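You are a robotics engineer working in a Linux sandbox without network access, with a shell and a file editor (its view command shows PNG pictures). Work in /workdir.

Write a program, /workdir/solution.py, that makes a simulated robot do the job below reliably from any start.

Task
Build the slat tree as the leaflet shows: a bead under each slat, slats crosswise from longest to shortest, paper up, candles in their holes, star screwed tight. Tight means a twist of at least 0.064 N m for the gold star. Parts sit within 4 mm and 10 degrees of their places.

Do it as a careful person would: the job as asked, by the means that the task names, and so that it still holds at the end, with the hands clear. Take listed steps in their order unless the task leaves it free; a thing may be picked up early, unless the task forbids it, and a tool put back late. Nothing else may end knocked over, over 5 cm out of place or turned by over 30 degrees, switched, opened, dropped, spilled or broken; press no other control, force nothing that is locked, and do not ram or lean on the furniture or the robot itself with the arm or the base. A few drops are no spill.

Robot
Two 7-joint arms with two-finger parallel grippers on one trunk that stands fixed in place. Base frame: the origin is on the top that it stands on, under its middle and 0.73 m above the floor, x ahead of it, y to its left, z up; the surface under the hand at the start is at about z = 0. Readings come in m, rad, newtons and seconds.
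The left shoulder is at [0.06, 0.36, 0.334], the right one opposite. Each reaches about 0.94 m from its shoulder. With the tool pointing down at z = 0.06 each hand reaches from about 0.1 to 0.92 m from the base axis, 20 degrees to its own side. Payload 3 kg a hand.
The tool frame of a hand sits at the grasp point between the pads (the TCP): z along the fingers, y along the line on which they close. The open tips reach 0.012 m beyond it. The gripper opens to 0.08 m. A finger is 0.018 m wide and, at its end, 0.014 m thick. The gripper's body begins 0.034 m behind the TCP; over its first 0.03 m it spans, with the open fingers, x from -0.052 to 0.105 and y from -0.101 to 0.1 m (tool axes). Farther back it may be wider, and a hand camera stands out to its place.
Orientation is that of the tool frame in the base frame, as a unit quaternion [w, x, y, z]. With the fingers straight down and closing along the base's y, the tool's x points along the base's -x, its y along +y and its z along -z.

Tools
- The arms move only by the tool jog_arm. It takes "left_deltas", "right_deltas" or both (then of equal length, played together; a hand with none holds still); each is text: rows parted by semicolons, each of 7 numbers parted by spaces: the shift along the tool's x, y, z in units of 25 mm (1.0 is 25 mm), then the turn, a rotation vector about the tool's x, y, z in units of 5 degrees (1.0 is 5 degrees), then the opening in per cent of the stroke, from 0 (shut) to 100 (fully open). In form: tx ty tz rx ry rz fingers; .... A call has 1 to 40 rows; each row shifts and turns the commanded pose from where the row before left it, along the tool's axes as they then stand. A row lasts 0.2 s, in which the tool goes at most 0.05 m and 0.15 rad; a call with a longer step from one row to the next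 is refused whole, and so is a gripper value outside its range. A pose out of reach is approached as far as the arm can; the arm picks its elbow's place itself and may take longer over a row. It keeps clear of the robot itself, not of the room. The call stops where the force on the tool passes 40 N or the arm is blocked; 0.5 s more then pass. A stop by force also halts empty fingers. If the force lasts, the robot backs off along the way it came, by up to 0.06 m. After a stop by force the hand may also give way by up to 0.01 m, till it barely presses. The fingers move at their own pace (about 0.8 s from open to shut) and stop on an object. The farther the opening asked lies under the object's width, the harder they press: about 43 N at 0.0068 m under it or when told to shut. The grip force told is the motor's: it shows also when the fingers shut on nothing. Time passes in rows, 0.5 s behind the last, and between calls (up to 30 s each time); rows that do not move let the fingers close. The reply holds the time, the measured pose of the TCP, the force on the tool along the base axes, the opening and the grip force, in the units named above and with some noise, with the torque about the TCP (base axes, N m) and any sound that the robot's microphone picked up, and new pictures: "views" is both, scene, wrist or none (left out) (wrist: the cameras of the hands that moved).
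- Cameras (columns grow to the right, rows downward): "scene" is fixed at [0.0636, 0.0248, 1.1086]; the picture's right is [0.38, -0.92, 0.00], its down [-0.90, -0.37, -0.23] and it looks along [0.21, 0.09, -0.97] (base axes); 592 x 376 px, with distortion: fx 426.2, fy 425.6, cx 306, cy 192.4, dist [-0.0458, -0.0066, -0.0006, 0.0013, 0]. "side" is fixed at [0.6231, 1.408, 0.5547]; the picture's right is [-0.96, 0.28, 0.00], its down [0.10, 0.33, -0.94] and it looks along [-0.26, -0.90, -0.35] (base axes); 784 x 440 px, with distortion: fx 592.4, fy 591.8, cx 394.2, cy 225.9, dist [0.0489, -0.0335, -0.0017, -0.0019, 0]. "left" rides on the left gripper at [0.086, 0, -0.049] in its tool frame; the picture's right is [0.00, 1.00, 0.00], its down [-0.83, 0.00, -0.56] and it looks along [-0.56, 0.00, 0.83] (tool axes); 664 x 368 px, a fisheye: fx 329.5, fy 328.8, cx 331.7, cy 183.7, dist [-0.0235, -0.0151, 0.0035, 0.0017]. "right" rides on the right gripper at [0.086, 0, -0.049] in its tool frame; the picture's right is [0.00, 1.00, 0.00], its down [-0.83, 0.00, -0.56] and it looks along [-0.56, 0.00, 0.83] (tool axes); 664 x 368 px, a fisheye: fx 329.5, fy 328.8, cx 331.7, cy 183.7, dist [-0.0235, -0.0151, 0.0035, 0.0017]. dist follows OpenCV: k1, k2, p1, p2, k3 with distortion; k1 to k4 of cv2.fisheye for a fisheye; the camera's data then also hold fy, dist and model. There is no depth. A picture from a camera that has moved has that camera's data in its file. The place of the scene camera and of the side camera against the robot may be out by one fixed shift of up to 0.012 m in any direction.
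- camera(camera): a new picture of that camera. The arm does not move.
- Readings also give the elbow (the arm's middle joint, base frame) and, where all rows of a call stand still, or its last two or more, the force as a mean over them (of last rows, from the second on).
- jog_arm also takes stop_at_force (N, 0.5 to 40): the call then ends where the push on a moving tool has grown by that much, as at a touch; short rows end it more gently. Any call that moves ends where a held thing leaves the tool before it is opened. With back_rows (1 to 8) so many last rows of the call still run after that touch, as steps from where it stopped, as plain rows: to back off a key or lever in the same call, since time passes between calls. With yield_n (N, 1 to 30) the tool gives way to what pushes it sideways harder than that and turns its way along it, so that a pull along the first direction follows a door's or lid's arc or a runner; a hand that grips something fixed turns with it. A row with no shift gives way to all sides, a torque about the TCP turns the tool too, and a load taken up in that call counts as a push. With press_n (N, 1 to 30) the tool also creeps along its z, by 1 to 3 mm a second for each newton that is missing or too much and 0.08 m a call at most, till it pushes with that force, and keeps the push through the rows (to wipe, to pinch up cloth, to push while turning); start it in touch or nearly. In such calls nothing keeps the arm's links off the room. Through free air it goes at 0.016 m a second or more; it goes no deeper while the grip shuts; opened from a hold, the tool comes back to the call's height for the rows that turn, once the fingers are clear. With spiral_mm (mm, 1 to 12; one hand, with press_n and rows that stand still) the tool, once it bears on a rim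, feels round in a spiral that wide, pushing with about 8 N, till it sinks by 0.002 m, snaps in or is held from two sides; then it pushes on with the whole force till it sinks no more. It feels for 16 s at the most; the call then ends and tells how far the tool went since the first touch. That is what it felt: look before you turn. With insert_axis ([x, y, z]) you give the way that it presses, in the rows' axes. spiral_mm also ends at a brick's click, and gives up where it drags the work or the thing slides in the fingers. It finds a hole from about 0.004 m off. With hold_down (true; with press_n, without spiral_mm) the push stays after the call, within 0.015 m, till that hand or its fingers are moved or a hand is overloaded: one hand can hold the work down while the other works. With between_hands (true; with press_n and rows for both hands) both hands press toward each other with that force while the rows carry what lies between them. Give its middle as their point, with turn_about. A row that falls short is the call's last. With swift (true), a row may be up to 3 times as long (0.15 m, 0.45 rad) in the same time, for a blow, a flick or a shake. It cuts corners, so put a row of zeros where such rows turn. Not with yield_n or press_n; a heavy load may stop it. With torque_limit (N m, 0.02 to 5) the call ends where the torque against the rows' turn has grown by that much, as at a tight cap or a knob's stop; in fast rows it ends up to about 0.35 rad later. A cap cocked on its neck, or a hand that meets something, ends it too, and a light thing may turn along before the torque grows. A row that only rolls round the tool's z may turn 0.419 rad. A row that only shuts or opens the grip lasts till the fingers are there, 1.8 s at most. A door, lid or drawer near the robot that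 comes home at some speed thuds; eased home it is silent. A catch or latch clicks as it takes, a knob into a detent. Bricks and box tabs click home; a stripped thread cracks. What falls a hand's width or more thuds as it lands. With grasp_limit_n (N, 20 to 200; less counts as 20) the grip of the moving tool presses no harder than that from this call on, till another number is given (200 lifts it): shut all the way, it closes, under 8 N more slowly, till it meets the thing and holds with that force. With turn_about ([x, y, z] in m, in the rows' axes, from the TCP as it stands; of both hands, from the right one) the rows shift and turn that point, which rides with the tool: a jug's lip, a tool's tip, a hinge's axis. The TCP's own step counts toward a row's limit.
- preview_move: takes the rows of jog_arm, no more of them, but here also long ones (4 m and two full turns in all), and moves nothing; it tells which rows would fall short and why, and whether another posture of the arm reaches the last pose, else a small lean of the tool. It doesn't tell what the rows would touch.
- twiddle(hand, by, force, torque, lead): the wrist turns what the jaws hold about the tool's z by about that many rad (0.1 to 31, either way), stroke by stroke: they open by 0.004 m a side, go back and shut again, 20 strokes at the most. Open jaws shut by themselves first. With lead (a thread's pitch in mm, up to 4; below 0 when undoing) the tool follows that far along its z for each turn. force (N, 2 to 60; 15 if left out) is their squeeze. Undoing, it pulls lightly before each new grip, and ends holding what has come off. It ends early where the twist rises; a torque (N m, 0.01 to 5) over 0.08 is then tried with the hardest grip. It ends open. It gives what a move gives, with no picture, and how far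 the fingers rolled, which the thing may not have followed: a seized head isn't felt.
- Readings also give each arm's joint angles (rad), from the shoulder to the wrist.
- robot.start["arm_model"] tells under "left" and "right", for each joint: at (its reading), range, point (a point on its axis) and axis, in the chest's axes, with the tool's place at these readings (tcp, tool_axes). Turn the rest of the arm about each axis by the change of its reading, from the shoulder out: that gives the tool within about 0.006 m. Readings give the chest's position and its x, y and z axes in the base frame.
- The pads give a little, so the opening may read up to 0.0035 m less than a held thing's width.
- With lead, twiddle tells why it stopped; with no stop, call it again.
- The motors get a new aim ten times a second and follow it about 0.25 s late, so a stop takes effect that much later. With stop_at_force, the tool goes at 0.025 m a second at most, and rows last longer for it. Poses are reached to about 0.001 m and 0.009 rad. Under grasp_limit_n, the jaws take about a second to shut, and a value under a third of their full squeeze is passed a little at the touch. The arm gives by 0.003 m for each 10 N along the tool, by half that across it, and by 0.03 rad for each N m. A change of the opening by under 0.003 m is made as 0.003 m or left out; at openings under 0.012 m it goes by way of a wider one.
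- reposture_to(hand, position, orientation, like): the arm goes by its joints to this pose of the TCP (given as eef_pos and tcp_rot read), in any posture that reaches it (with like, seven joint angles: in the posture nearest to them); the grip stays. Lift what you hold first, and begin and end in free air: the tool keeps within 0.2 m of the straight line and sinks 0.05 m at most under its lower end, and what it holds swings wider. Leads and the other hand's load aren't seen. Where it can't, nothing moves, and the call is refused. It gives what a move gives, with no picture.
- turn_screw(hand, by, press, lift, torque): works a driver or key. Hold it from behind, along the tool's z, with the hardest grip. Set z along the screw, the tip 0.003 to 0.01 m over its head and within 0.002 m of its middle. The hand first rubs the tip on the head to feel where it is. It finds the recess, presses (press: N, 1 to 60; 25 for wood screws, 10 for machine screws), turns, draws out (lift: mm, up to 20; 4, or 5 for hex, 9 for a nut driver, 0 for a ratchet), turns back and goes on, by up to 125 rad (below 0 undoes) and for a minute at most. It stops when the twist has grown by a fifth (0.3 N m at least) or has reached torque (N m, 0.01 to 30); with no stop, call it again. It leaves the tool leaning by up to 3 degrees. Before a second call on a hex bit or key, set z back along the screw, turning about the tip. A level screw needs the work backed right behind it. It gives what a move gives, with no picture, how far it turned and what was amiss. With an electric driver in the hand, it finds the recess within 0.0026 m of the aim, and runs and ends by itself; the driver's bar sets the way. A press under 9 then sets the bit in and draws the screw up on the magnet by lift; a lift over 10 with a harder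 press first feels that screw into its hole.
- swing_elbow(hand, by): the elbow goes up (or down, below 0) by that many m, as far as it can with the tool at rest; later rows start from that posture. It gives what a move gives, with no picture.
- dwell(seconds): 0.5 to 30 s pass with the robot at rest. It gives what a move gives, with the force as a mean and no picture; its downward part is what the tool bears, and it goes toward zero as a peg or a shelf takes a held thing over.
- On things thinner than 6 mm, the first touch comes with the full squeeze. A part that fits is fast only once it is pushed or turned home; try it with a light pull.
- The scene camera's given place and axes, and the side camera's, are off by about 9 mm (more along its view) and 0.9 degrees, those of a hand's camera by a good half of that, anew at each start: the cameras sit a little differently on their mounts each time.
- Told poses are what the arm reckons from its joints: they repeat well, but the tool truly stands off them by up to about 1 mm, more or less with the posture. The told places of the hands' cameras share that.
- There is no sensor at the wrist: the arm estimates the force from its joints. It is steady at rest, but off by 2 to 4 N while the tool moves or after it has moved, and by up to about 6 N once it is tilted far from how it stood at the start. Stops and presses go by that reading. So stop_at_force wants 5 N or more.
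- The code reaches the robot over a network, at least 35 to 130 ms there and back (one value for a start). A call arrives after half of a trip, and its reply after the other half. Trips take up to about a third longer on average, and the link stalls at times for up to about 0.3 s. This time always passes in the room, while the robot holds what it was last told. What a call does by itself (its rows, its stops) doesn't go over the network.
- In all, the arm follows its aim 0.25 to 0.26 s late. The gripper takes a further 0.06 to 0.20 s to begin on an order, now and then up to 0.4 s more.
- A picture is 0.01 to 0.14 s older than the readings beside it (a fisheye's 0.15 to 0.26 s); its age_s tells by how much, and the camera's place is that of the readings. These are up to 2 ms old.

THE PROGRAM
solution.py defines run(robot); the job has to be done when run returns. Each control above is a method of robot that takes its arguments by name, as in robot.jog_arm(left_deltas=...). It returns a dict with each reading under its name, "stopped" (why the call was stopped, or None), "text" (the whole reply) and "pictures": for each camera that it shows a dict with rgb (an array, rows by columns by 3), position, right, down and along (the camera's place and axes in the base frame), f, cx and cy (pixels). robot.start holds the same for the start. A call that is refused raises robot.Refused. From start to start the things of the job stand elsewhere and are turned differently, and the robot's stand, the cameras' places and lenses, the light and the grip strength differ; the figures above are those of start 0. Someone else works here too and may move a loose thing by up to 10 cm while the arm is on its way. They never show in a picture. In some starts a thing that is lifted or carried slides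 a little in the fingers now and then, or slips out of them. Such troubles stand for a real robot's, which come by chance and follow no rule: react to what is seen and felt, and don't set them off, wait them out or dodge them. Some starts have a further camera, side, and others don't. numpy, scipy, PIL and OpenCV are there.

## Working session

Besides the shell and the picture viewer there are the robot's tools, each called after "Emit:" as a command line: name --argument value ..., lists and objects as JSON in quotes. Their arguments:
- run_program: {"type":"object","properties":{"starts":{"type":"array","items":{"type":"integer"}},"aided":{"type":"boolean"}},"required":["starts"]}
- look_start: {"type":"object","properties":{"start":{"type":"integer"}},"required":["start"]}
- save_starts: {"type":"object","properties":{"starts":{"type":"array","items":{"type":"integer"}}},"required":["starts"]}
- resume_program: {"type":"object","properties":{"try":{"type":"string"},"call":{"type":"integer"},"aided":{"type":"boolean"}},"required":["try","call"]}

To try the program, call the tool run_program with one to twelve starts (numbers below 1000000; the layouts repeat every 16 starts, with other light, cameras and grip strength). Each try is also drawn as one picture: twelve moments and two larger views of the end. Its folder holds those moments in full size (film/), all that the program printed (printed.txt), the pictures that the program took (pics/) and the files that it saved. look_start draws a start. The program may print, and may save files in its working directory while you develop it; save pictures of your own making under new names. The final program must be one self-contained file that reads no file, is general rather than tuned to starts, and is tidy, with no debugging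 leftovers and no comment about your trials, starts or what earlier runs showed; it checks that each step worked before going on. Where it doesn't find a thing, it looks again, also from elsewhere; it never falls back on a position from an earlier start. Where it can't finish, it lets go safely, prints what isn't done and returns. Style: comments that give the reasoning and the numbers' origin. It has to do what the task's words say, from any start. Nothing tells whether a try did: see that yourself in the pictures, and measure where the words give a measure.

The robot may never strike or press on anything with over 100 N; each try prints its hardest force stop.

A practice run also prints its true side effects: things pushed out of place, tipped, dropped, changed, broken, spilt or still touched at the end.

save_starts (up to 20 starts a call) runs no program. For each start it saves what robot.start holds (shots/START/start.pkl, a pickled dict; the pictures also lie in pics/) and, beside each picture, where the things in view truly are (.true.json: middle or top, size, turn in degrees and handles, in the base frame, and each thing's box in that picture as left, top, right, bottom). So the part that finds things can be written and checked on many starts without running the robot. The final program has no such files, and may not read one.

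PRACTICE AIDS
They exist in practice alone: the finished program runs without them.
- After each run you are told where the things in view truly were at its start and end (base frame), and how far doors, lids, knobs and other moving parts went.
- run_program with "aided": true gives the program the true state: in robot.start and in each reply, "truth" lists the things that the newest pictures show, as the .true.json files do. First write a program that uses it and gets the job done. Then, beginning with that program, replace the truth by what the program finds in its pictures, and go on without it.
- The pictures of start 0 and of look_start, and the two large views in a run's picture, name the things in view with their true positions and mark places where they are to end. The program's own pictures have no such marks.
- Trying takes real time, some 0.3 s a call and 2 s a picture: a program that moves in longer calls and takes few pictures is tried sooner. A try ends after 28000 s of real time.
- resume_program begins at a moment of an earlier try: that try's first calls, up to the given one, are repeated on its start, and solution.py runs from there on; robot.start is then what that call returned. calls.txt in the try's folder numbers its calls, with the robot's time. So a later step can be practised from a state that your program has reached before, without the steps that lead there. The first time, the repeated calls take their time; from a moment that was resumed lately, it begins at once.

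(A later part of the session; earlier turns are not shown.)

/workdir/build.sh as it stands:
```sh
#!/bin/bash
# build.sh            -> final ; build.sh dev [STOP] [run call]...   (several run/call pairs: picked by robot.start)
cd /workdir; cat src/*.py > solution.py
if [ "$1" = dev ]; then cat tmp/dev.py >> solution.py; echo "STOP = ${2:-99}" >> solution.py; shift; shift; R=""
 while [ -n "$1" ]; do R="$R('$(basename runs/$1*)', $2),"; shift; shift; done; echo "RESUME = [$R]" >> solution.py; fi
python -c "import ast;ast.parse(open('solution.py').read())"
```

Emit:
run_program --starts '[484,487,490,495,562,564,565,567,568,569,570,575]' --aided false

```text
start 484: the program ran to its end; ended at 1378 s after 766 calls; force stops 0; side effects: none; picture: runs/051_start484/film.png
truly, at the start (base frame, m): red spacer bead middle [0.19, 0.102, 0.017], turned -157.0 degrees; longest tree slat middle [0.315, 0.491, 0.015], turned -76.0 degrees; red spacer bead middle [0.484, 0.104, 0.017], turned -84.0 degrees; extra long tree slat middle [0.244, 0.495, 0.015], turned -90.0 degrees; red spacer bead middle [0.466, -0.137, 0.017], turned 57.0 degrees; long tree slat middle [0.45, 0.512, 0.015], turned -104.0 degrees; red spacer bead middle [0.204, -0.154, 0.017], turned 170.0 degrees; medium tree slat middle [0.172, 0.445, 0.012], turned 96.0 degrees; red spacer bead middle [0.178, -0.054, 0.014], turned 48.0 degrees; short tree slat middle [0.491, -0.036, 0.015], turned 81.0 degrees; red spacer bead middle [0.366, -0.171, 0.017], turned -70.0 degrees; shortest tree slat middle [0.546, 0.531, 0.015], turned -48.0 degrees; wooden peg candle middle [0.404, 0.07, 0.034], turned -90.0 degrees; wooden peg candle middle [0.404, 0.028, 0.034], turned -90.0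 degrees; wooden peg candle middle [0.404, -0.014, 0.034], turned -90.0 degrees; wooden peg candle middle [0.404, -0.056, 0.034], turned -90.0 degrees
truly, at the end (base frame, m): red spacer bead middle [0.362, 0.232, 0.079], turned 151.0 degrees; longest tree slat middle [0.362, 0.231, 0.066], turned 89.0 degrees; red spacer bead middle [0.362, 0.232, 0.052], turned -94.0 degrees; extra long tree slat middle [0.362, 0.232, 0.093], turned 179.0 degrees; red spacer bead middle [0.362, 0.232, 0.133], turned 30.0 degrees; long tree slat middle [0.362, 0.232, 0.119], turned -90.0 degrees; red spacer bead middle [0.362, 0.231, 0.187], turned 17.0 degrees; medium tree slat middle [0.362, 0.231, 0.146], turned 0.0 degrees; red spacer bead middle [0.362, 0.231, 0.106], turned -65.0 degrees; short tree slat middle [0.362, 0.231, 0.173], turned 89.0 degrees; red spacer bead middle [0.362, 0.231, 0.16], turned -95.0 degrees; shortest tree slat middle [0.362, 0.231, 0.2], turned -2.0 degrees; wooden peg candle middle [0.364, 0.334, 0.087], turned 43.0 degrees; wooden peg candle middle [0.36, 0.129, 0.087], turned -55.0 degrees; wooden peg candle middle [0.275, 0.233, 0.114], turned 42.0 degrees; wooden peg candle middle [0.449, 0.231, 0.114], turned -132.0 degrees
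The tree is built.

start 487: the program ran to its end; ended at 1576 s after 826 calls; force stops 0; side effects: none; picture: runs/051_start487/film.png
truly, at the start (base frame, m): red spacer bead middle [0.243, 0.241, 0.017], turned 141.0 degrees; longest tree slat middle [0.374, 0.55, 0.015], turned -90.0 degrees; red spacer bead middle [0.234, 0.11, 0.017], turned -85.0 degrees; extra long tree slat middle [0.176, 0.543, 0.014], turned 39.0 degrees; red spacer bead middle [0.52, -0.068, 0.017], turned 161.0 degrees; long tree slat middle [0.439, 0.54, 0.015], turned -90.0 degrees; red spacer bead middle [0.491, 0.374, 0.017], turned -33.0 degrees; medium tree slat middle [0.309, 0.52, 0.015], turned -90.0 degrees; red spacer bead middle [0.242, 0.06, 0.017], turned -117.0 degrees; short tree slat middle [0.285, -0.087, 0.015], turned 145.0 degrees; red spacer bead middle [0.177, 0.089, 0.013], turned -157.0 degrees; shortest tree slat middle [0.564, 0.576, 0.015], turned -25.0 degrees; wooden peg candle middle [0.404, 0.12, 0.034], turned -90.0 degrees; wooden peg candle middle [0.404, 0.078, 0.034], turned -90.0 degrees; wooden peg candle middle [0.404, 0.036, 0.034], turned -90.0 degrees; wooden peg candle middle [0.404, -0.006, 0.034], turned -90.0 degrees
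truly, at the end (base frame, m): red spacer bead middle [0.362, 0.278, 0.052], turned 114.0 degrees; longest tree slat middle [0.362, 0.278, 0.066], turned -92.0 degrees; red spacer bead middle [0.362, 0.278, 0.106], turned -172.0 degrees; extra long tree slat middle [0.362, 0.278, 0.093], turned -1.0 degrees; red spacer bead middle [0.362, 0.278, 0.187], turned -145.0 degrees; long tree slat middle [0.362, 0.278, 0.119], turned -91.0 degrees; red spacer bead middle [0.363, 0.278, 0.079], turned -41.0 degrees; medium tree slat middle [0.362, 0.278, 0.146], turned 179.0 degrees; red spacer bead middle [0.362, 0.278, 0.133], turned -133.0 degrees; short tree slat middle [0.362, 0.278, 0.173], turned 89.0 degrees; red spacer bead middle [0.362, 0.278, 0.16], turned 116.0 degrees; shortest tree slat middle [0.362, 0.278, 0.2], turned 176.0 degrees; wooden peg candle middle [0.36, 0.176, 0.086], turned -66.0 degrees; wooden peg candle middle [0.365, 0.38, 0.086], turned 38.0 degrees; wooden peg candle middle [0.275, 0.28, 0.113], turned 44.0 degrees; wooden peg candle middle [0.449, 0.276, 0.113], turned 146.0 degrees
The tree is built.

start 490: the program ran to its end; ended at 1716 s after 897 calls; force stops 0; side effects: none; picture: runs/051_start490/film.png
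truly, at the start (base frame, m): red spacer bead middle [0.337, -0.197, 0.017], turned -171.0 degrees; longest tree slat middle [0.324, 0.5, 0.015], turned -90.0 degrees; red spacer bead middle [0.392, 0.03, 0.017], turned -94.0 degrees; extra long tree slat middle [0.133, 0.534, 0.015], turned -111.0 degrees; red spacer bead middle [0.127, -0.132, 0.013], turned 110.0 degrees; long tree slat middle [0.419, 0.496, 0.015], turned 89.0 degrees; red spacer bead middle [0.232, -0.078, 0.017], turned 51.0 degrees; medium tree slat middle [0.259, 0.47, 0.015], turned -90.0 degrees; red spacer bead middle [0.483, -0.061, 0.017], turned -54.0 degrees; short tree slat middle [0.435, -0.141, 0.015], turned 35.0 degrees; red spacer bead middle [0.174, -0.205, 0.017], turned 1.0 degrees; shortest tree slat middle [0.519, 0.5, 0.015], turned -118.0 degrees; wooden peg candle middle [0.354, 0.07, 0.034], turned -90.0 degrees; wooden peg candle middle [0.354, 0.028, 0.034], turned -90.0 degrees; wooden peg candle middle [0.354, -0.014, 0.034], turned -90.0 degrees; wooden peg candle middle [0.354, -0.056, 0.034], turned -90.0 degrees
truly, at the end (base frame, m): red spacer bead middle [0.309, 0.234, 0.16], turned 160.0 degrees; longest tree slat middle [0.309, 0.233, 0.066], turned 90.0 degrees; red spacer bead middle [0.309, 0.233, 0.052], turned -96.0 degrees; extra long tree slat middle [0.309, 0.233, 0.093], turned 180.0 degrees; red spacer bead middle [0.309, 0.233, 0.133], turned 16.0 degrees; long tree slat middle [0.309, 0.233, 0.119], turned -91.0 degrees; red spacer bead middle [0.309, 0.233, 0.079], turned 5.0 degrees; medium tree slat middle [0.309, 0.233, 0.146], turned 179.0 degrees; red spacer bead middle [0.309, 0.233, 0.106], turned -7.0 degrees; short tree slat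 middle [0.309, 0.233, 0.173], turned 89.0 degrees; red spacer bead middle [0.309, 0.234, 0.187], turned -55.0 degrees; shortest tree slat middle [0.309, 0.233, 0.2], turned -179.0 degrees; wooden peg candle middle [0.31, 0.336, 0.087], turned 50.0 degrees; wooden peg candle middle [0.309, 0.131, 0.087], turned 135.0 degrees; wooden peg candle middle [0.222, 0.233, 0.114], turned 39.0 degrees; wooden peg candle middle [0.396, 0.233, 0.113], turned 151.0 degrees
The tree is built.

start 495: the program ran to its end; ended at 1462 s after 783 calls; force stops 0; side effects: none; picture: runs/051_start495/film.png
truly, at the start (base frame, m): red spacer bead middle [0.451, -0.018, 0.017], turned -10.0 degrees; longest tree slat middle [0.186, 0.323, 0.015], turned -83.0 degrees; red spacer bead middle [0.302, -0.137, 0.017], turned -13.0 degrees; extra long tree slat middle [0.244, 0.395, 0.015], turned -90.0 degrees; red spacer bead middle [0.493, 0.054, 0.017], turned -125.0 degrees; long tree slat middle [0.447, 0.445, 0.015], turned 91.0 degrees; red spacer bead middle [0.194, 0.082, 0.017], turned -39.0 degrees; medium tree slat middle [0.309, 0.37, 0.015], turned -90.0 degrees; red spacer bead middle [0.36, -0.097, 0.017], turned 150.0 degrees; short tree slat middle [0.56, -0.185, 0.015], turned -38.0 degrees; red spacer bead middle [0.337, 0.038, 0.017], turned 83.0 degrees; shortest tree slat middle [0.52, 0.404, 0.015], turned -134.0 degrees; wooden peg candle middle [0.404, -0.03, 0.034], turned -90.0 degrees; wooden peg candle middle [0.404, -0.072, 0.034], turned -90.0 degrees; wooden peg candle middle [0.404, -0.114, 0.034], turned -90.0 degrees; wooden peg candle middle [0.404, -0.156, 0.034], turned -90.0 degrees
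truly, at the end (base frame, m): red spacer bead middle [0.361, 0.133, 0.133], turned 40.0 degrees; longest tree slat middle [0.361, 0.133, 0.066], turned 89.0 degrees; red spacer bead middle [0.361, 0.133, 0.187], turned -113.0 degrees; extra long tree slat middle [0.361, 0.133, 0.093], turned 178.0 degrees; red spacer bead middle [0.361, 0.133, 0.079], turned -143.0 degrees; long tree slat middle [0.361, 0.133, 0.119], turned -91.0 degrees; red spacer bead middle [0.36, 0.133, 0.106], turned 4.0 degrees; medium tree slat middle [0.361, 0.133, 0.146], turned 178.0 degrees; red spacer bead middle [0.361, 0.133, 0.16], turned 151.0 degrees; short tree slat middle [0.361, 0.133, 0.173], turned 88.0 degrees; red spacer bead middle [0.361, 0.133, 0.052], turned 99.0 degrees; shortest tree slat middle [0.361, 0.133, 0.2], turned 179.0 degrees; wooden peg candle middle [0.364, 0.235, 0.088], turned 112.0 degrees; wooden peg candle middle [0.359, 0.028, 0.088], turned -108.0 degrees; wooden peg candle middle [0.274, 0.136, 0.115], turned 38.0 degrees; wooden peg candle middle [0.448, 0.131, 0.113], turned -156.0 degrees
Looking again: the 110 mm slat isn't to be seen in its place
The tree is built.

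start 562: the program ran to its end; ended at 1508 s after 826 calls; force stops 0; side effects: none; picture: runs/051_start562/film.png
truly, at the start (base frame, m): red spacer bead middle [0.276, -0.146, 0.017], turned 31.0 degrees; longest tree slat middle [0.374, 0.45, 0.015], turned -90.0 degrees; red spacer bead middle [0.479, 0.049, 0.017], turned 68.0 degrees; extra long tree slat middle [0.207, 0.51, 0.015], turned 68.0 degrees; red spacer bead middle [0.451, -0.175, 0.017], turned -57.0 degrees; long tree slat middle [0.439, 0.44, 0.015], turned -90.0 degrees; red spacer bead middle [0.195, -0.041, 0.017], turned -51.0 degrees; medium tree slat middle [0.309, 0.42, 0.015], turned -90.0 degrees; red spacer bead middle [0.498, 0.156, 0.017], turned 2.0 degrees; short tree slat middle [0.484, -0.06, 0.015], turned -90.0 degrees; red spacer bead middle [0.175, 0.052, 0.013], turned -109.0 degrees; shortest tree slat middle [0.528, 0.427, 0.015], turned -169.0 degrees; wooden peg candle middle [0.404, 0.02, 0.034], turned -90.0 degrees; wooden peg candle middle [0.404, -0.022, 0.034], turned -90.0 degrees; wooden peg candle middle [0.404, -0.064, 0.034], turned -90.0 degrees; wooden peg candle middle [0.404, -0.106, 0.034], turned -90.0 degrees
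truly, at the end (base frame, m): red spacer bead middle [0.362, 0.185, 0.16], turned 59.0 degrees; longest tree slat middle [0.362, 0.185, 0.066], turned 89.0 degrees; red spacer bead middle [0.362, 0.184, 0.079], turned 47.0 degrees; extra long tree slat middle [0.362, 0.185, 0.093], turned -1.0 degrees; red spacer bead middle [0.362, 0.185, 0.187], turned 31.0 degrees; long tree slat middle [0.362, 0.184, 0.119], turned 88.0 degrees; red spacer bead middle [0.362, 0.184, 0.133], turned -10.0 degrees; medium tree slat middle [0.362, 0.185, 0.146], turned 179.0 degrees; red spacer bead middle [0.362, 0.185, 0.052], turned 6.0 degrees; short tree slat middle [0.362, 0.185, 0.173], turned -91.0 degrees; red spacer bead middle [0.362, 0.184, 0.106], turned 163.0 degrees; shortest tree slat middle [0.362, 0.185, 0.2], turned -1.0 degrees; wooden peg candle middle [0.365, 0.287, 0.086], turned 113.0 degrees; wooden peg candle middle [0.36, 0.082, 0.087], turned -135.0 degrees; wooden peg candle middle [0.274, 0.187, 0.113], turned 47.0 degrees; wooden peg candle middle [0.449, 0.183, 0.113], turned -138.0 degrees
Looking again: the 230 mm slat slipped out of the fingers
The tree is built.

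start 564: the program ran to its end; ended at 1498 s after 825 calls; force stops 0; side effects: none; picture: runs/051_start564/film.png
truly, at the start (base frame, m): red spacer bead middle [0.19, 0.102, 0.017], turned -157.0 degrees; longest tree slat middle [0.315, 0.491, 0.015], turned -76.0 degrees; red spacer bead middle [0.484, 0.104, 0.017], turned -84.0 degrees; extra long tree slat middle [0.244, 0.495, 0.015], turned -90.0 degrees; red spacer bead middle [0.466, -0.137, 0.017], turned 57.0 degrees; long tree slat middle [0.45, 0.512, 0.015], turned -104.0 degrees; red spacer bead middle [0.204, -0.154, 0.017], turned 170.0 degrees; medium tree slat middle [0.172, 0.445, 0.012], turned 96.0 degrees; red spacer bead middle [0.178, -0.054, 0.014], turned 48.0 degrees; short tree slat middle [0.491, -0.036, 0.015], turned 81.0 degrees; red spacer bead middle [0.366, -0.171, 0.017], turned -70.0 degrees; shortest tree slat middle [0.546, 0.531, 0.015], turned -48.0 degrees; wooden peg candle middle [0.404, 0.07, 0.034], turned -90.0 degrees; wooden peg candle middle [0.404, 0.028, 0.034], turned -90.0 degrees; wooden peg candle middle [0.404, -0.014, 0.034], turned -90.0 degrees; wooden peg candle middle [0.404, -0.056, 0.034], turned -90.0 degrees
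truly, at the end (base frame, m): red spacer bead middle [0.361, 0.234, 0.052], turned 137.0 degrees; longest tree slat middle [0.362, 0.234, 0.066], turned 88.0 degrees; red spacer bead middle [0.361, 0.234, 0.079], turned -95.0 degrees; extra long tree slat middle [0.362, 0.234, 0.093], turned 178.0 degrees; red spacer bead middle [0.363, 0.234, 0.133], turned 51.0 degrees; long tree slat middle [0.362, 0.234, 0.119], turned -92.0 degrees; red spacer bead middle [0.363, 0.234, 0.187], turned 176.0 degrees; medium tree slat middle [0.362, 0.234, 0.146], turned -2.0 degrees; red spacer bead middle [0.362, 0.234, 0.106], turned -63.0 degrees; short tree slat middle [0.362, 0.234, 0.173], turned 88.0 degrees; red spacer bead middle [0.362, 0.234, 0.16], turned -89.0 degrees; shortest tree slat middle [0.362, 0.234, 0.2], turned -2.0 degrees; wooden peg candle middle [0.366, 0.337, 0.086], turned 48.0 degrees; wooden peg candle middle [0.359, 0.132, 0.087], turned -60.0 degrees; wooden peg candle middle [0.275, 0.237, 0.114], turned 48.0 degrees; wooden peg candle middle [0.449, 0.232, 0.113], turned -134.0 degrees
Looking again: the fingers missed the bead
The tree is built.

start 565: the program ran to its end; ended at 1462 s after 783 calls; force stops 0; side effects: none; picture: runs/051_start565/film.png
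truly, at the start (base frame, m): red spacer bead middle [0.34, -0.118, 0.017], turned -75.0 degrees; longest tree slat middle [0.375, 0.479, 0.015], turned -96.0 degrees; red spacer bead middle [0.178, -0.047, 0.014], turned -160.0 degrees; extra long tree slat middle [0.23, 0.408, 0.015], turned -105.0 degrees; red spacer bead middle [0.177, 0.035, 0.013], turned -59.0 degrees; long tree slat middle [0.439, 0.44, 0.015], turned -90.0 degrees; red spacer bead middle [0.311, 0.089, 0.017], turned -100.0 degrees; medium tree slat middle [0.309, 0.42, 0.015], turned -90.0 degrees; red spacer bead middle [0.57, -0.09, 0.017], turned -26.0 degrees; short tree slat middle [0.482, -0.11, 0.015], turned -138.0 degrees; red spacer bead middle [0.32, -0.267, 0.013], turned 17.0 degrees; shortest tree slat middle [0.553, 0.423, 0.015], turned -173.0 degrees; wooden peg candle middle [0.404, 0.02, 0.034], turned -90.0 degrees; wooden peg candle middle [0.404, -0.022, 0.034], turned -90.0 degrees; wooden peg candle middle [0.404, -0.064, 0.034], turned -90.0 degrees; wooden peg candle middle [0.404, -0.106, 0.034], turned -90.0 degrees
truly, at the end (base frame, m): red spacer bead middle [0.36, 0.182, 0.133], turned 6.0 degrees; longest tree slat middle [0.36, 0.182, 0.066], turned 90.0 degrees; red spacer bead middle [0.36, 0.182, 0.106], turned -178.0 degrees; extra long tree slat middle [0.359, 0.182, 0.093], turned 180.0 degrees; red spacer bead middle [0.36, 0.182, 0.079], turned -54.0 degrees; long tree slat middle [0.36, 0.182, 0.119], turned -90.0 degrees; red spacer bead middle [0.36, 0.182, 0.052], turned -122.0 degrees; medium tree slat middle [0.36, 0.182, 0.146], turned 180.0 degrees; red spacer bead middle [0.36, 0.182, 0.16], turned -2.0 degrees; short tree slat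 middle [0.36, 0.182, 0.173], turned -90.0 degrees; red spacer bead middle [0.36, 0.181, 0.187], turned -155.0 degrees; shortest tree slat middle [0.36, 0.182, 0.2], turned 0.0 degrees; wooden peg candle middle [0.36, 0.285, 0.087], turned 125.0 degrees; wooden peg candle middle [0.36, 0.08, 0.087], turned -126.0 degrees; wooden peg candle middle [0.272, 0.182, 0.113], turned 41.0 degrees; wooden peg candle middle [0.447, 0.182, 0.114], turned -135.0 degrees
The tree is built.

start 567: the program ran to its end; ended at 1660 s after 871 calls; force stops 0; side effects: none; picture: runs/051_start567/film.png
truly, at the start (base frame, m): red spacer bead middle [0.243, 0.241, 0.017], turned 141.0 degrees; longest tree slat middle [0.374, 0.55, 0.015], turned -90.0 degrees; red spacer bead middle [0.234, 0.11, 0.017], turned -85.0 degrees; extra long tree slat middle [0.176, 0.543, 0.014], turned 39.0 degrees; red spacer bead middle [0.52, -0.068, 0.017], turned 161.0 degrees; long tree slat middle [0.439, 0.54, 0.015], turned -90.0 degrees; red spacer bead middle [0.491, 0.374, 0.017], turned -33.0 degrees; medium tree slat middle [0.309, 0.52, 0.015], turned -90.0 degrees; red spacer bead middle [0.242, 0.06, 0.017], turned -117.0 degrees; short tree slat middle [0.285, -0.087, 0.015], turned 145.0 degrees; red spacer bead middle [0.177, 0.089, 0.013], turned -157.0 degrees; shortest tree slat middle [0.564, 0.576, 0.015], turned -25.0 degrees; wooden peg candle middle [0.404, 0.12, 0.034], turned -90.0 degrees; wooden peg candle middle [0.404, 0.078, 0.034], turned -90.0 degrees; wooden peg candle middle [0.404, 0.036, 0.034], turned -90.0 degrees; wooden peg candle middle [0.404, -0.006, 0.034], turned -90.0 degrees
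truly, at the end (base frame, m): red spacer bead middle [0.36, 0.279, 0.052], turned 137.0 degrees; longest tree slat middle [0.36, 0.278, 0.066], turned -92.0 degrees; red spacer bead middle [0.36, 0.277, 0.106], turned -142.0 degrees; extra long tree slat middle [0.36, 0.278, 0.093], turned 0.0 degrees; red spacer bead middle [0.36, 0.277, 0.187], turned 99.0 degrees; long tree slat middle [0.36, 0.278, 0.119], turned -91.0 degrees; red spacer bead middle [0.361, 0.278, 0.079], turned -47.0 degrees; medium tree slat middle [0.36, 0.278, 0.146], turned 179.0 degrees; red spacer bead middle [0.361, 0.278, 0.133], turned -177.0 degrees; short tree slat middle [0.36, 0.278, 0.173], turned 89.0 degrees; red spacer bead middle [0.36, 0.277, 0.16], turned 106.0 degrees; shortest tree slat middle [0.36, 0.278, 0.2], turned 177.0 degrees; wooden peg candle middle [0.357, 0.176, 0.087], turned -55.0 degrees; wooden peg candle middle [0.364, 0.38, 0.087], turned 50.0 degrees; wooden peg candle middle [0.273, 0.279, 0.114], turned 44.0 degrees; wooden peg candle middle [0.447, 0.277, 0.113], turned 145.0 degrees
Looking again: the fingers missed the 230 mm slat
The tree is built.

start 568: the program ran to its end; ended at 1671 s after 861 calls; force stops 0; side effects: none; picture: runs/051_start568/film.png
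truly, at the start (base frame, m): red spacer bead middle [0.212, 0.229, 0.017], turned -138.0 degrees; longest tree slat middle [0.324, 0.55, 0.015], turned -90.0 degrees; red spacer bead middle [0.214, 0.105, 0.017], turned 51.0 degrees; red spacer bead middle [0.299, 0.147, 0.017], turned 107.0 degrees; long tree slat middle [0.389, 0.54, 0.015], turned -90.0 degrees; red spacer bead middle [0.222, -0.102, 0.017], turned -6.0 degrees; medium tree slat middle [0.259, 0.52, 0.015], turned -90.0 degrees; red spacer bead middle [0.285, -0.167, 0.013], turned -42.0 degrees; short tree slat middle [0.468, 0.026, 0.015], turned 17.0 degrees; red spacer bead middle [0.224, 0.162, 0.017], turned 91.0 degrees; shortest tree slat middle [0.511, 0.568, 0.015], turned 33.0 degrees; wooden peg candle middle [0.354, 0.12, 0.034], turned -90.0 degrees; wooden peg candle middle [0.354, 0.078, 0.034], turned -90.0 degrees; wooden peg candle middle [0.354, 0.036, 0.034], turned -90.0 degrees; wooden peg candle middle [0.354, -0.006, 0.034], turned -90.0 degrees; wooden peg candle middle [0.354, -0.048, 0.034], turned -90.0 degrees
truly, at the end (base frame, m): red spacer bead middle [0.311, 0.279, 0.052], turned 48.0 degrees; longest tree slat middle [0.311, 0.28, 0.066], turned -93.0 degrees; red spacer bead middle [0.31, 0.279, 0.106], turned -128.0 degrees; extra long tree slat middle [0.311, 0.28, 0.093], turned 177.0 degrees; red spacer bead middle [0.31, 0.279, 0.133], turned -152.0 degrees; long tree slat middle [0.311, 0.28, 0.119], turned -91.0 degrees; red spacer bead middle [0.31, 0.279, 0.16], turned 132.0 degrees; medium tree slat middle [0.31, 0.279, 0.146], turned -1.0 degrees; red spacer bead middle [0.311, 0.279, 0.187], turned -51.0 degrees; short tree slat middle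 [0.311, 0.279, 0.173], turned -91.0 degrees; red spacer bead middle [0.31, 0.28, 0.079], turned -133.0 degrees; shortest tree slat middle [0.311, 0.28, 0.2], turned 177.0 degrees; wooden peg candle middle [0.305, 0.178, 0.086], turned -143.0 degrees; wooden peg candle middle [0.316, 0.382, 0.088], turned -49.0 degrees; wooden peg candle middle [0.398, 0.275, 0.113], turned -143.0 degrees; wooden peg candle middle [0.224, 0.284, 0.113], turned 35.0 degrees
Looking again: the candle's hole is out of the left hand's reach
The tree is built.

start 569: the program ran to its end; ended at 1804 s after 935 calls; force stops 0; side effects: none; picture: runs/051_start569/film.png
truly, at the start (base frame, m): red spacer bead middle [0.176, 0.236, 0.013], turned 130.0 degrees; longest tree slat middle [0.374, 0.55, 0.015], turned -90.0 degrees; red spacer bead middle [0.426, -0.141, 0.017], turned -120.0 degrees; extra long tree slat middle [0.239, 0.577, 0.015], turned 84.0 degrees; red spacer bead middle [0.174, 0.153, 0.012], turned -84.0 degrees; long tree slat middle [0.144, 0.524, 0.006], turned -84.0 degrees; red spacer bead middle [0.352, 0.115, 0.017], turned -94.0 degrees; medium tree slat middle [0.324, 0.648, 0.015], turned -92.0 degrees; red spacer bead middle [0.24, 0.181, 0.017], turned 171.0 degrees; short tree slat middle [0.327, -0.17, 0.013], turned -15.0 degrees; red spacer bead middle [0.2, 0.069, 0.017], turned 145.0 degrees; shortest tree slat middle [0.504, 0.5, 0.015], turned -90.0 degrees; wooden peg candle middle [0.404, 0.12, 0.034], turned -90.0 degrees; wooden peg candle middle [0.404, 0.078, 0.034], turned -90.0 degrees; wooden peg candle middle [0.404, 0.036, 0.034], turned -90.0 degrees; wooden peg candle middle [0.404, -0.006, 0.034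], turned -90.0 degrees
truly, at the end (base frame, m): red spacer bead middle [0.36, 0.279, 0.106], turned 89.0 degrees; longest tree slat middle [0.36, 0.28, 0.066], turned -93.0 degrees; red spacer bead middle [0.36, 0.28, 0.187], turned 16.0 degrees; extra long tree slat middle [0.36, 0.28, 0.093], turned -2.0 degrees; red spacer bead middle [0.36, 0.28, 0.133], turned -102.0 degrees; long tree slat middle [0.36, 0.28, 0.119], turned 89.0 degrees; red spacer bead middle [0.36, 0.28, 0.079], turned -75.0 degrees; medium tree slat middle [0.36, 0.28, 0.146], turned 178.0 degrees; red spacer bead middle [0.359, 0.28, 0.052], turned 141.0 degrees; short tree slat middle [0.36, 0.28, 0.173], turned 87.0 degrees; red spacer bead middle [0.36, 0.28, 0.16], turned 168.0 degrees; shortest tree slat middle [0.36, 0.28, 0.2], turned -5.0 degrees; wooden peg candle middle [0.356, 0.178, 0.087], turned -67.0 degrees; wooden peg candle middle [0.365, 0.382, 0.086], turned 55.0 degrees; wooden peg candle middle [0.273, 0.283, 0.113], turned 42.0 degrees; wooden peg candle middle [0.447, 0.277, 0.113], turned 132.0 degrees
Looking again: the 140 mm slat slipped out of the fingers
Looking again: the 80 mm slat slipped out of the fingers
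Looking again: the 80 mm slat slipped out of the fingers
The tree is built.

start 570: the program ran to its end; ended at 1244 s after 551 calls; force stops 0; side effects: none; picture: runs/051_start570/film.png
truly, at the start (base frame, m): red spacer bead middle [0.337, -0.197, 0.017], turned -171.0 degrees; longest tree slat middle [0.324, 0.5, 0.015], turned -90.0 degrees; red spacer bead middle [0.392, 0.03, 0.017], turned -94.0 degrees; extra long tree slat middle [0.133, 0.534, 0.015], turned -111.0 degrees; red spacer bead middle [0.127, -0.132, 0.013], turned 110.0 degrees; long tree slat middle [0.419, 0.496, 0.015], turned 89.0 degrees; red spacer bead middle [0.232, -0.078, 0.017], turned 51.0 degrees; medium tree slat middle [0.259, 0.47, 0.015], turned -90.0 degrees; red spacer bead middle [0.483, -0.061, 0.017], turned -54.0 degrees; short tree slat middle [0.435, -0.141, 0.015], turned 35.0 degrees; red spacer bead middle [0.174, -0.205, 0.017], turned 1.0 degrees; shortest tree slat middle [0.519, 0.5, 0.015], turned -118.0 degrees; wooden peg candle middle [0.354, 0.07, 0.034], turned -90.0 degrees; wooden peg candle middle [0.354, 0.028, 0.034], turned -90.0 degrees; wooden peg candle middle [0.354, -0.014, 0.034], turned -90.0 degrees; wooden peg candle middle [0.354, -0.056, 0.034], turned -90.0 degrees
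truly, at the end (base frame, m): red spacer bead middle [0.309, 0.23, 0.133], turned -131.0 degrees; longest tree slat middle [0.309, 0.231, 0.066], turned 89.0 degrees; red spacer bead middle [0.31, 0.231, 0.052], turned -95.0 degrees; extra long tree slat middle [0.309, 0.231, 0.093], turned 179.0 degrees; red spacer bead middle [0.127, -0.131, 0.013], turned 110.0 degrees; long tree slat middle [0.309, 0.231, 0.119], turned -89.0 degrees; red spacer bead middle [0.309, 0.231, 0.079], turned 1.0 degrees; medium tree slat middle [0.309, 0.231, 0.146], turned 180.0 degrees; red spacer bead middle [0.309, 0.231, 0.106], turned -2.0 degrees; short tree slat middle [0.309, 0.231, 0.173], turned 89.0 degrees; red spacer bead middle [0.308, 0.231, 0.16], turned -116.0 degrees; shortest tree slat middle [0.519, 0.501, 0.015], turned -118.0 degrees; wooden peg candle middle [0.354, 0.071, 0.034], turned -90.0 degrees; wooden peg candle middle [0.354, 0.029, 0.034], turned -90.0 degrees; wooden peg candle middle [0.354, -0.013, 0.034], turned -90.0 degrees; wooden peg candle middle [0.354, -0.055, 0.034], turned -90.0 degrees
Looking again: the bead is out of both hands' reach
Looking again: the bead is out of both hands' reach
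Looking again: the bead is out of both hands' reach
Looking again: the bead is out of both hands' reach
Looking again: the bead is out of both hands' reach
Looking again: the bead is out of both hands' reach
Looking again: the bead is out of both hands' reach
Looking again: the bead is out of both hands' reach
Looking again: the bead is out of both hands' reach
Looking again: the bead is out of both hands' reach
Not done: 2 beads and slats aren't on the rod; 6 candles aren't in their holes; the star isn't screwed tight

start 575: the program ran to its end; ended at 1495 s after 810 calls; force stops 0; side effects: none; picture: runs/051_start575/film.png
truly, at the start (base frame, m): red spacer bead middle [0.451, -0.018, 0.017], turned -10.0 degrees; longest tree slat middle [0.186, 0.323, 0.015], turned -83.0 degrees; red spacer bead middle [0.302, -0.137, 0.017], turned -13.0 degrees; extra long tree slat middle [0.244, 0.395, 0.015], turned -90.0 degrees; red spacer bead middle [0.493, 0.054, 0.017], turned -125.0 degrees; long tree slat middle [0.447, 0.445, 0.015], turned 91.0 degrees; red spacer bead middle [0.194, 0.082, 0.017], turned -39.0 degrees; medium tree slat middle [0.309, 0.37, 0.015], turned -90.0 degrees; red spacer bead middle [0.36, -0.097, 0.017], turned 150.0 degrees; short tree slat middle [0.56, -0.185, 0.015], turned -38.0 degrees; red spacer bead middle [0.337, 0.038, 0.017], turned 83.0 degrees; shortest tree slat middle [0.52, 0.404, 0.015], turned -134.0 degrees; wooden peg candle middle [0.404, -0.03, 0.034], turned -90.0 degrees; wooden peg candle middle [0.404, -0.072, 0.034], turned -90.0 degrees; wooden peg candle middle [0.404, -0.114, 0.034], turned -90.0 degrees; wooden peg candle middle [0.404, -0.156, 0.034], turned -90.0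 degrees
truly, at the end (base frame, m): red spacer bead middle [0.361, 0.128, 0.133], turned -5.0 degrees; longest tree slat middle [0.362, 0.128, 0.066], turned 89.0 degrees; red spacer bead middle [0.362, 0.128, 0.187], turned 52.0 degrees; extra long tree slat middle [0.362, 0.128, 0.093], turned 179.0 degrees; red spacer bead middle [0.361, 0.128, 0.079], turned -124.0 degrees; long tree slat middle [0.361, 0.128, 0.119], turned -91.0 degrees; red spacer bead middle [0.361, 0.128, 0.106], turned -109.0 degrees; medium tree slat middle [0.361, 0.128, 0.146], turned 179.0 degrees; red spacer bead middle [0.361, 0.129, 0.16], turned -154.0 degrees; short tree slat middle [0.362, 0.128, 0.173], turned 89.0 degrees; shortest tree slat middle [0.361, 0.128, 0.2], turned 179.0 degrees; wooden peg candle middle [0.363, 0.231, 0.086], turned 116.0 degrees; wooden peg candle middle [0.361, 0.026, 0.086], turned 111.0 degrees; wooden peg candle middle [0.275, 0.129, 0.114], turned 51.0 degrees; wooden peg candle middle [0.45, 0.127, 0.113], turned -123.0 degrees; wooden peg candle middle [0.362, 0.2, 0.14], turned -50.0 degrees
The tree is built.
```

```bash
cd /workdir && ./build.sh; for s in 490 570; do echo == $s; grep -n "STEP\|way \|==\|TROUBLE\|fit bead True.*\[ 12[0-9]\.[0-9] -1[23]" runs/051_start$s/log.txt | cut -c1-130 | awk '{k=$0; sub(/^[0-9]*:/,"",k); gsub(/[0-9.]*s /,"",k); if(k!=p)print; p=k}' | sed -n 1,52p; done
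```

```text
== 490
72:     fit bead True 0.96/6.00 [ 127.9 -131.8   10.7] h10.0 
117:     fit bead True 0.98/8.92 [ 128.6 -131.2   14.2] h18.9 
128:STEP 0 0 call 60 t=130 real 346 cpu 52
129:     way bead 0.6s right cost 3.9 grasp 0.0 lean 0 yaw 8
159:STEP 1 0 call 80 t=169 real 382 cpu 53
160:     way star 1.1s right cost 25.7 grasp 13.2 lean 6 yaw 87
173:  == lay_aside
174:     way star 0.3s right cost 25.1 grasp 13.0 lean 17 yaw -180
175:     way star 1.1s left cost 17.4 grasp 1.0 lean 3 yaw -45
183:     way 140 mm slat 2.4s left cost 15.2 grasp 2.0 lean 30 yaw 90
184:     way 230 mm slat 6.9s left cost 5.9 grasp 1.0 lean 15 yaw 90
215:STEP 2 0 call 115 t=238 real 456 cpu 63
216:     way bead 3.0s right cost 3.8 grasp 0.0 lean 0 yaw 50
247:STEP 3 0 call 136 t=277 real 492 cpu 64
248:     way star 2.3s right cost 25.3 grasp 12.0 lean 0 yaw 45
249:     way 140 mm slat 4.2s left cost 14.3 grasp 2.0 lean 30 yaw 90
250:     way 200 mm slat 5.5s left cost 6.1 grasp 2.0 lean 28 yaw 63
279:STEP 4 0 call 155 t=313 real 534 cpu 71
280:     way bead 3.5s right cost 3.2 grasp 0.0 lean 0 yaw 52
310:STEP 5 0 call 175 t=348 real 569 cpu 73
311:     way star 1.5s right cost 25.4 grasp 12.0 lean 0 yaw 45
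312:     way 140 mm slat 2.0s left cost 14.2 grasp 2.0 lean 30 yaw 90
313:     way 170 mm slat 3.5s left cost 5.0 grasp 0.6 lean 0 yaw 89
343:STEP 6 0 call 195 t=389 real 610 cpu 80
344:     way bead 14.7s right cost 15.0 grasp 5.3 lean 13 yaw 174
348:   #199 reposture_to REFUSED it found no way there; nothing moved [ 124.3 -138.5   80.7] [-0.31, -0.26, 1.5, 2.9, -2.28, -0.14
350:   #201 reposture_to REFUSED it found no way there; nothing moved [ 124.3 -138.5   80.7] [-0.31, -0.26, 1.5, 2.9, -2.28, -0.14
352:   #203 reposture_to REFUSED it found no way there; nothing moved [ 124.3 -138.5   80.7] [-0.31, -0.26, 1.5, 2.9, -2.28, -0.14
354:   #205 reposture_to REFUSED it found no way there; nothing moved [ 124.3 -138.5   80.7] [-0.31, -0.26, 1.5, 2.9, -2.28, -0.14
357:   #207 reposture_to REFUSED it found no way there; nothing moved [ 124.3 -138.5   80.7] [-0.31, -0.26, 1.5, 2.9, -2.28, -0.14
359:   #209 reposture_to REFUSED it found no way there; nothing moved [ 124.3 -138.5   80.7] [-0.31, -0.26, 1.5, 2.9, -2.28, -0.14
361:   #211 reposture_to REFUSED it found no way there; nothing moved [ 124.3 -138.5   80.7] [-0.31, -0.26, 1.5, 2.9, -2.28, -0.14
363:   #213 reposture_to REFUSED it found no way there; nothing moved [ 124.3 -138.5   80.7] [-0.31, -0.26, 1.5, 2.9, -2.28, -0.14
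366:   #215 reposture_to REFUSED it found no way there; nothing moved [ 124.3 -138.5   80.7] [-0.31, -0.26, 1.5, 2.9, -2.28, -0.14
368:   #217 reposture_to REFUSED it found no way there; nothing moved [ 124.3 -138.5   80.7] [-0.31, -0.26, 1.5, 2.9, -2.28, -0.14
370:   #219 reposture_to REFUSED it found no way there; nothing moved [ 124.3 -138.5   80.7] [-0.31, -0.26, 1.5, 2.9, -2.28, -0.14
372:   #221 reposture_to REFUSED it found no way there; nothing moved [ 124.3 -138.5   80.7] [-0.31, -0.26, 1.5, 2.9, -2.28, -0.14
375:     way bead 15.3s left cost 18.3 grasp 3.9 lean 15 yaw 172
381:     fit bead True 0.93/1.00 [ 127.3 -131.1   13.8] h10.7 
389:     way bead 1.3s right cost 11.0 grasp 0.0 lean 0 yaw -30
390:  == lay_aside
398:     way bead 1.3s right cost 2.9 grasp 0.0 lean 0 yaw -30
430:STEP 7 0 call 259 t=524 real 751 cpu 107
431:     way star 2.2s right cost 25.3 grasp 12.0 lean 0 yaw 45
432:     way 140 mm slat 2.6s left cost 5.7 grasp 2.0 lean 30 yaw 90
462:STEP 8 0 call 279 t=560 real 790 cpu 112
463:     way bead 1.7s right cost 4.4 grasp 0.0 lean 6 yaw 45
470:     way bead 1.8s right cost 4.3 grasp 0.0 lean 0 yaw 38
499:STEP 9 0 call 304 t=604 real 847 cpu 117
500:     way star 2.8s right cost 25.3 grasp 12.0 lean 0 yaw 45
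501:     way 110 mm slat 0.8s right cost 3.7 grasp 0.6 lean 0 yaw 35
530:STEP 10 0 call 323 t=638 real 892 cpu 120
== 570
76:     fit bead True 0.95/5.63 0.53/4.52 0.71/3.64 0.54/4.00 0.55/3.47 0.53/3.62 0.72/3.28 0.44/3.08..50 [ 124.9 -133.4   10.2] h
119:     fit bead True 0.97/8.44 [ 125.4 -132.    13.2] h96.2 
129:STEP 0 0 call 60 t=130 real 369 cpu 57
130:     way bead 1.2s right cost 3.6 grasp 0.0 lean 0 yaw 6
160:STEP 1 0 call 80 t=167 real 404 cpu 59
161:     way star 0.4s right cost 25.7 grasp 13.2 lean 6 yaw 86
174:  == lay_aside
175:     way star 0.3s right cost 25.1 grasp 13.0 lean 17 yaw 180
176:     way star 0.4s right cost 12.1 grasp 0.0 lean 7 yaw 180
184:     way 140 mm slat 3.6s left cost 15.2 grasp 2.0 lean 30 yaw 90
185:     way 230 mm slat 11.4s left cost 5.9 grasp 1.0 lean 15 yaw 90
216:STEP 2 0 call 115 t=239 real 480 cpu 68
217:     way bead 2.5s right cost 3.8 grasp 0.0 lean 0 yaw 43
248:STEP 3 0 call 136 t=278 real 513 cpu 70
249:     way star 0.4s right cost 12.4 grasp 0.0 lean 7 yaw 180
250:     way 140 mm slat 2.8s left cost 14.3 grasp 2.0 lean 30 yaw 90
251:     way 200 mm slat 4.8s left cost 6.1 grasp 2.0 lean 28 yaw 63
280:STEP 4 0 call 155 t=315 real 551 cpu 76
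281:     way bead 1.3s right cost 3.1 grasp 0.0 lean 0 yaw 40
311:STEP 5 0 call 175 t=352 real 583 cpu 78
312:     way star 0.5s right cost 12.2 grasp 0.0 lean 7 yaw 180
313:     way 140 mm slat 3.8s left cost 14.2 grasp 2.0 lean 30 yaw 90
314:     way 170 mm slat 5.3s left cost 4.6 grasp 1.0 lean 15 yaw 89
344:STEP 6 0 call 195 t=394 real 631 cpu 86
345:     way bead 1.7s None
346:  == Job.unblock
347:     way bead 0.7s None
348:  == unblock
349:     way bead 0.7s None
375:  TROUBLE the bead is out of both hands' reach
403:     fit bead True 0.99/5.59 [ 125.4 -132.5   12.7] h99.2 
414:STEP 6 0 call 223 t=459 real 708 cpu 113
415:     way bead 1.9s right cost 4.5 grasp 0.0 lean 0 yaw -137
444:STEP 7 0 call 242 t=501 real 748 cpu 116
445:     way star 0.5s right cost 12.4 grasp 0.6 lean 8 yaw -179
446:     way 140 mm slat 2.9s left cost 5.7 grasp 2.0 lean 30 yaw 90
476:STEP 8 0 call 262 t=541 real 786 cpu 120
477:     way bead 1.9s None
478:  == Job.unblock
479:     way bead 0.6s None
480:  == unblock
481:     way bead 0.7s None
507:  TROUBLE the bead is out of both hands' reach
533:     fit bead True 0.99/5.56 [ 125.5 -132.    13. ] h98.3 
543:STEP 8 0 call 290 t=606 real 866 cpu 143
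544:     way bead 3.6s left cost 7.5 grasp 1.6 lean 6 yaw -168
551:     way bead 2.7s left cost 12.0 grasp 1.2 lean 3 yaw -145
585:STEP 9 0 call 320 t=683 real 969 cpu 165
586:     way star 0.5s right cost 12.4 grasp 0.6 lean 7 yaw -179
587:     way 110 mm slat 1.1s right cost 3.7 grasp 0.6 lean 0 yaw 35
617:STEP 10 0 call 340 t=720 real 1006 cpu 167
618:     way bead 1.3s None
```

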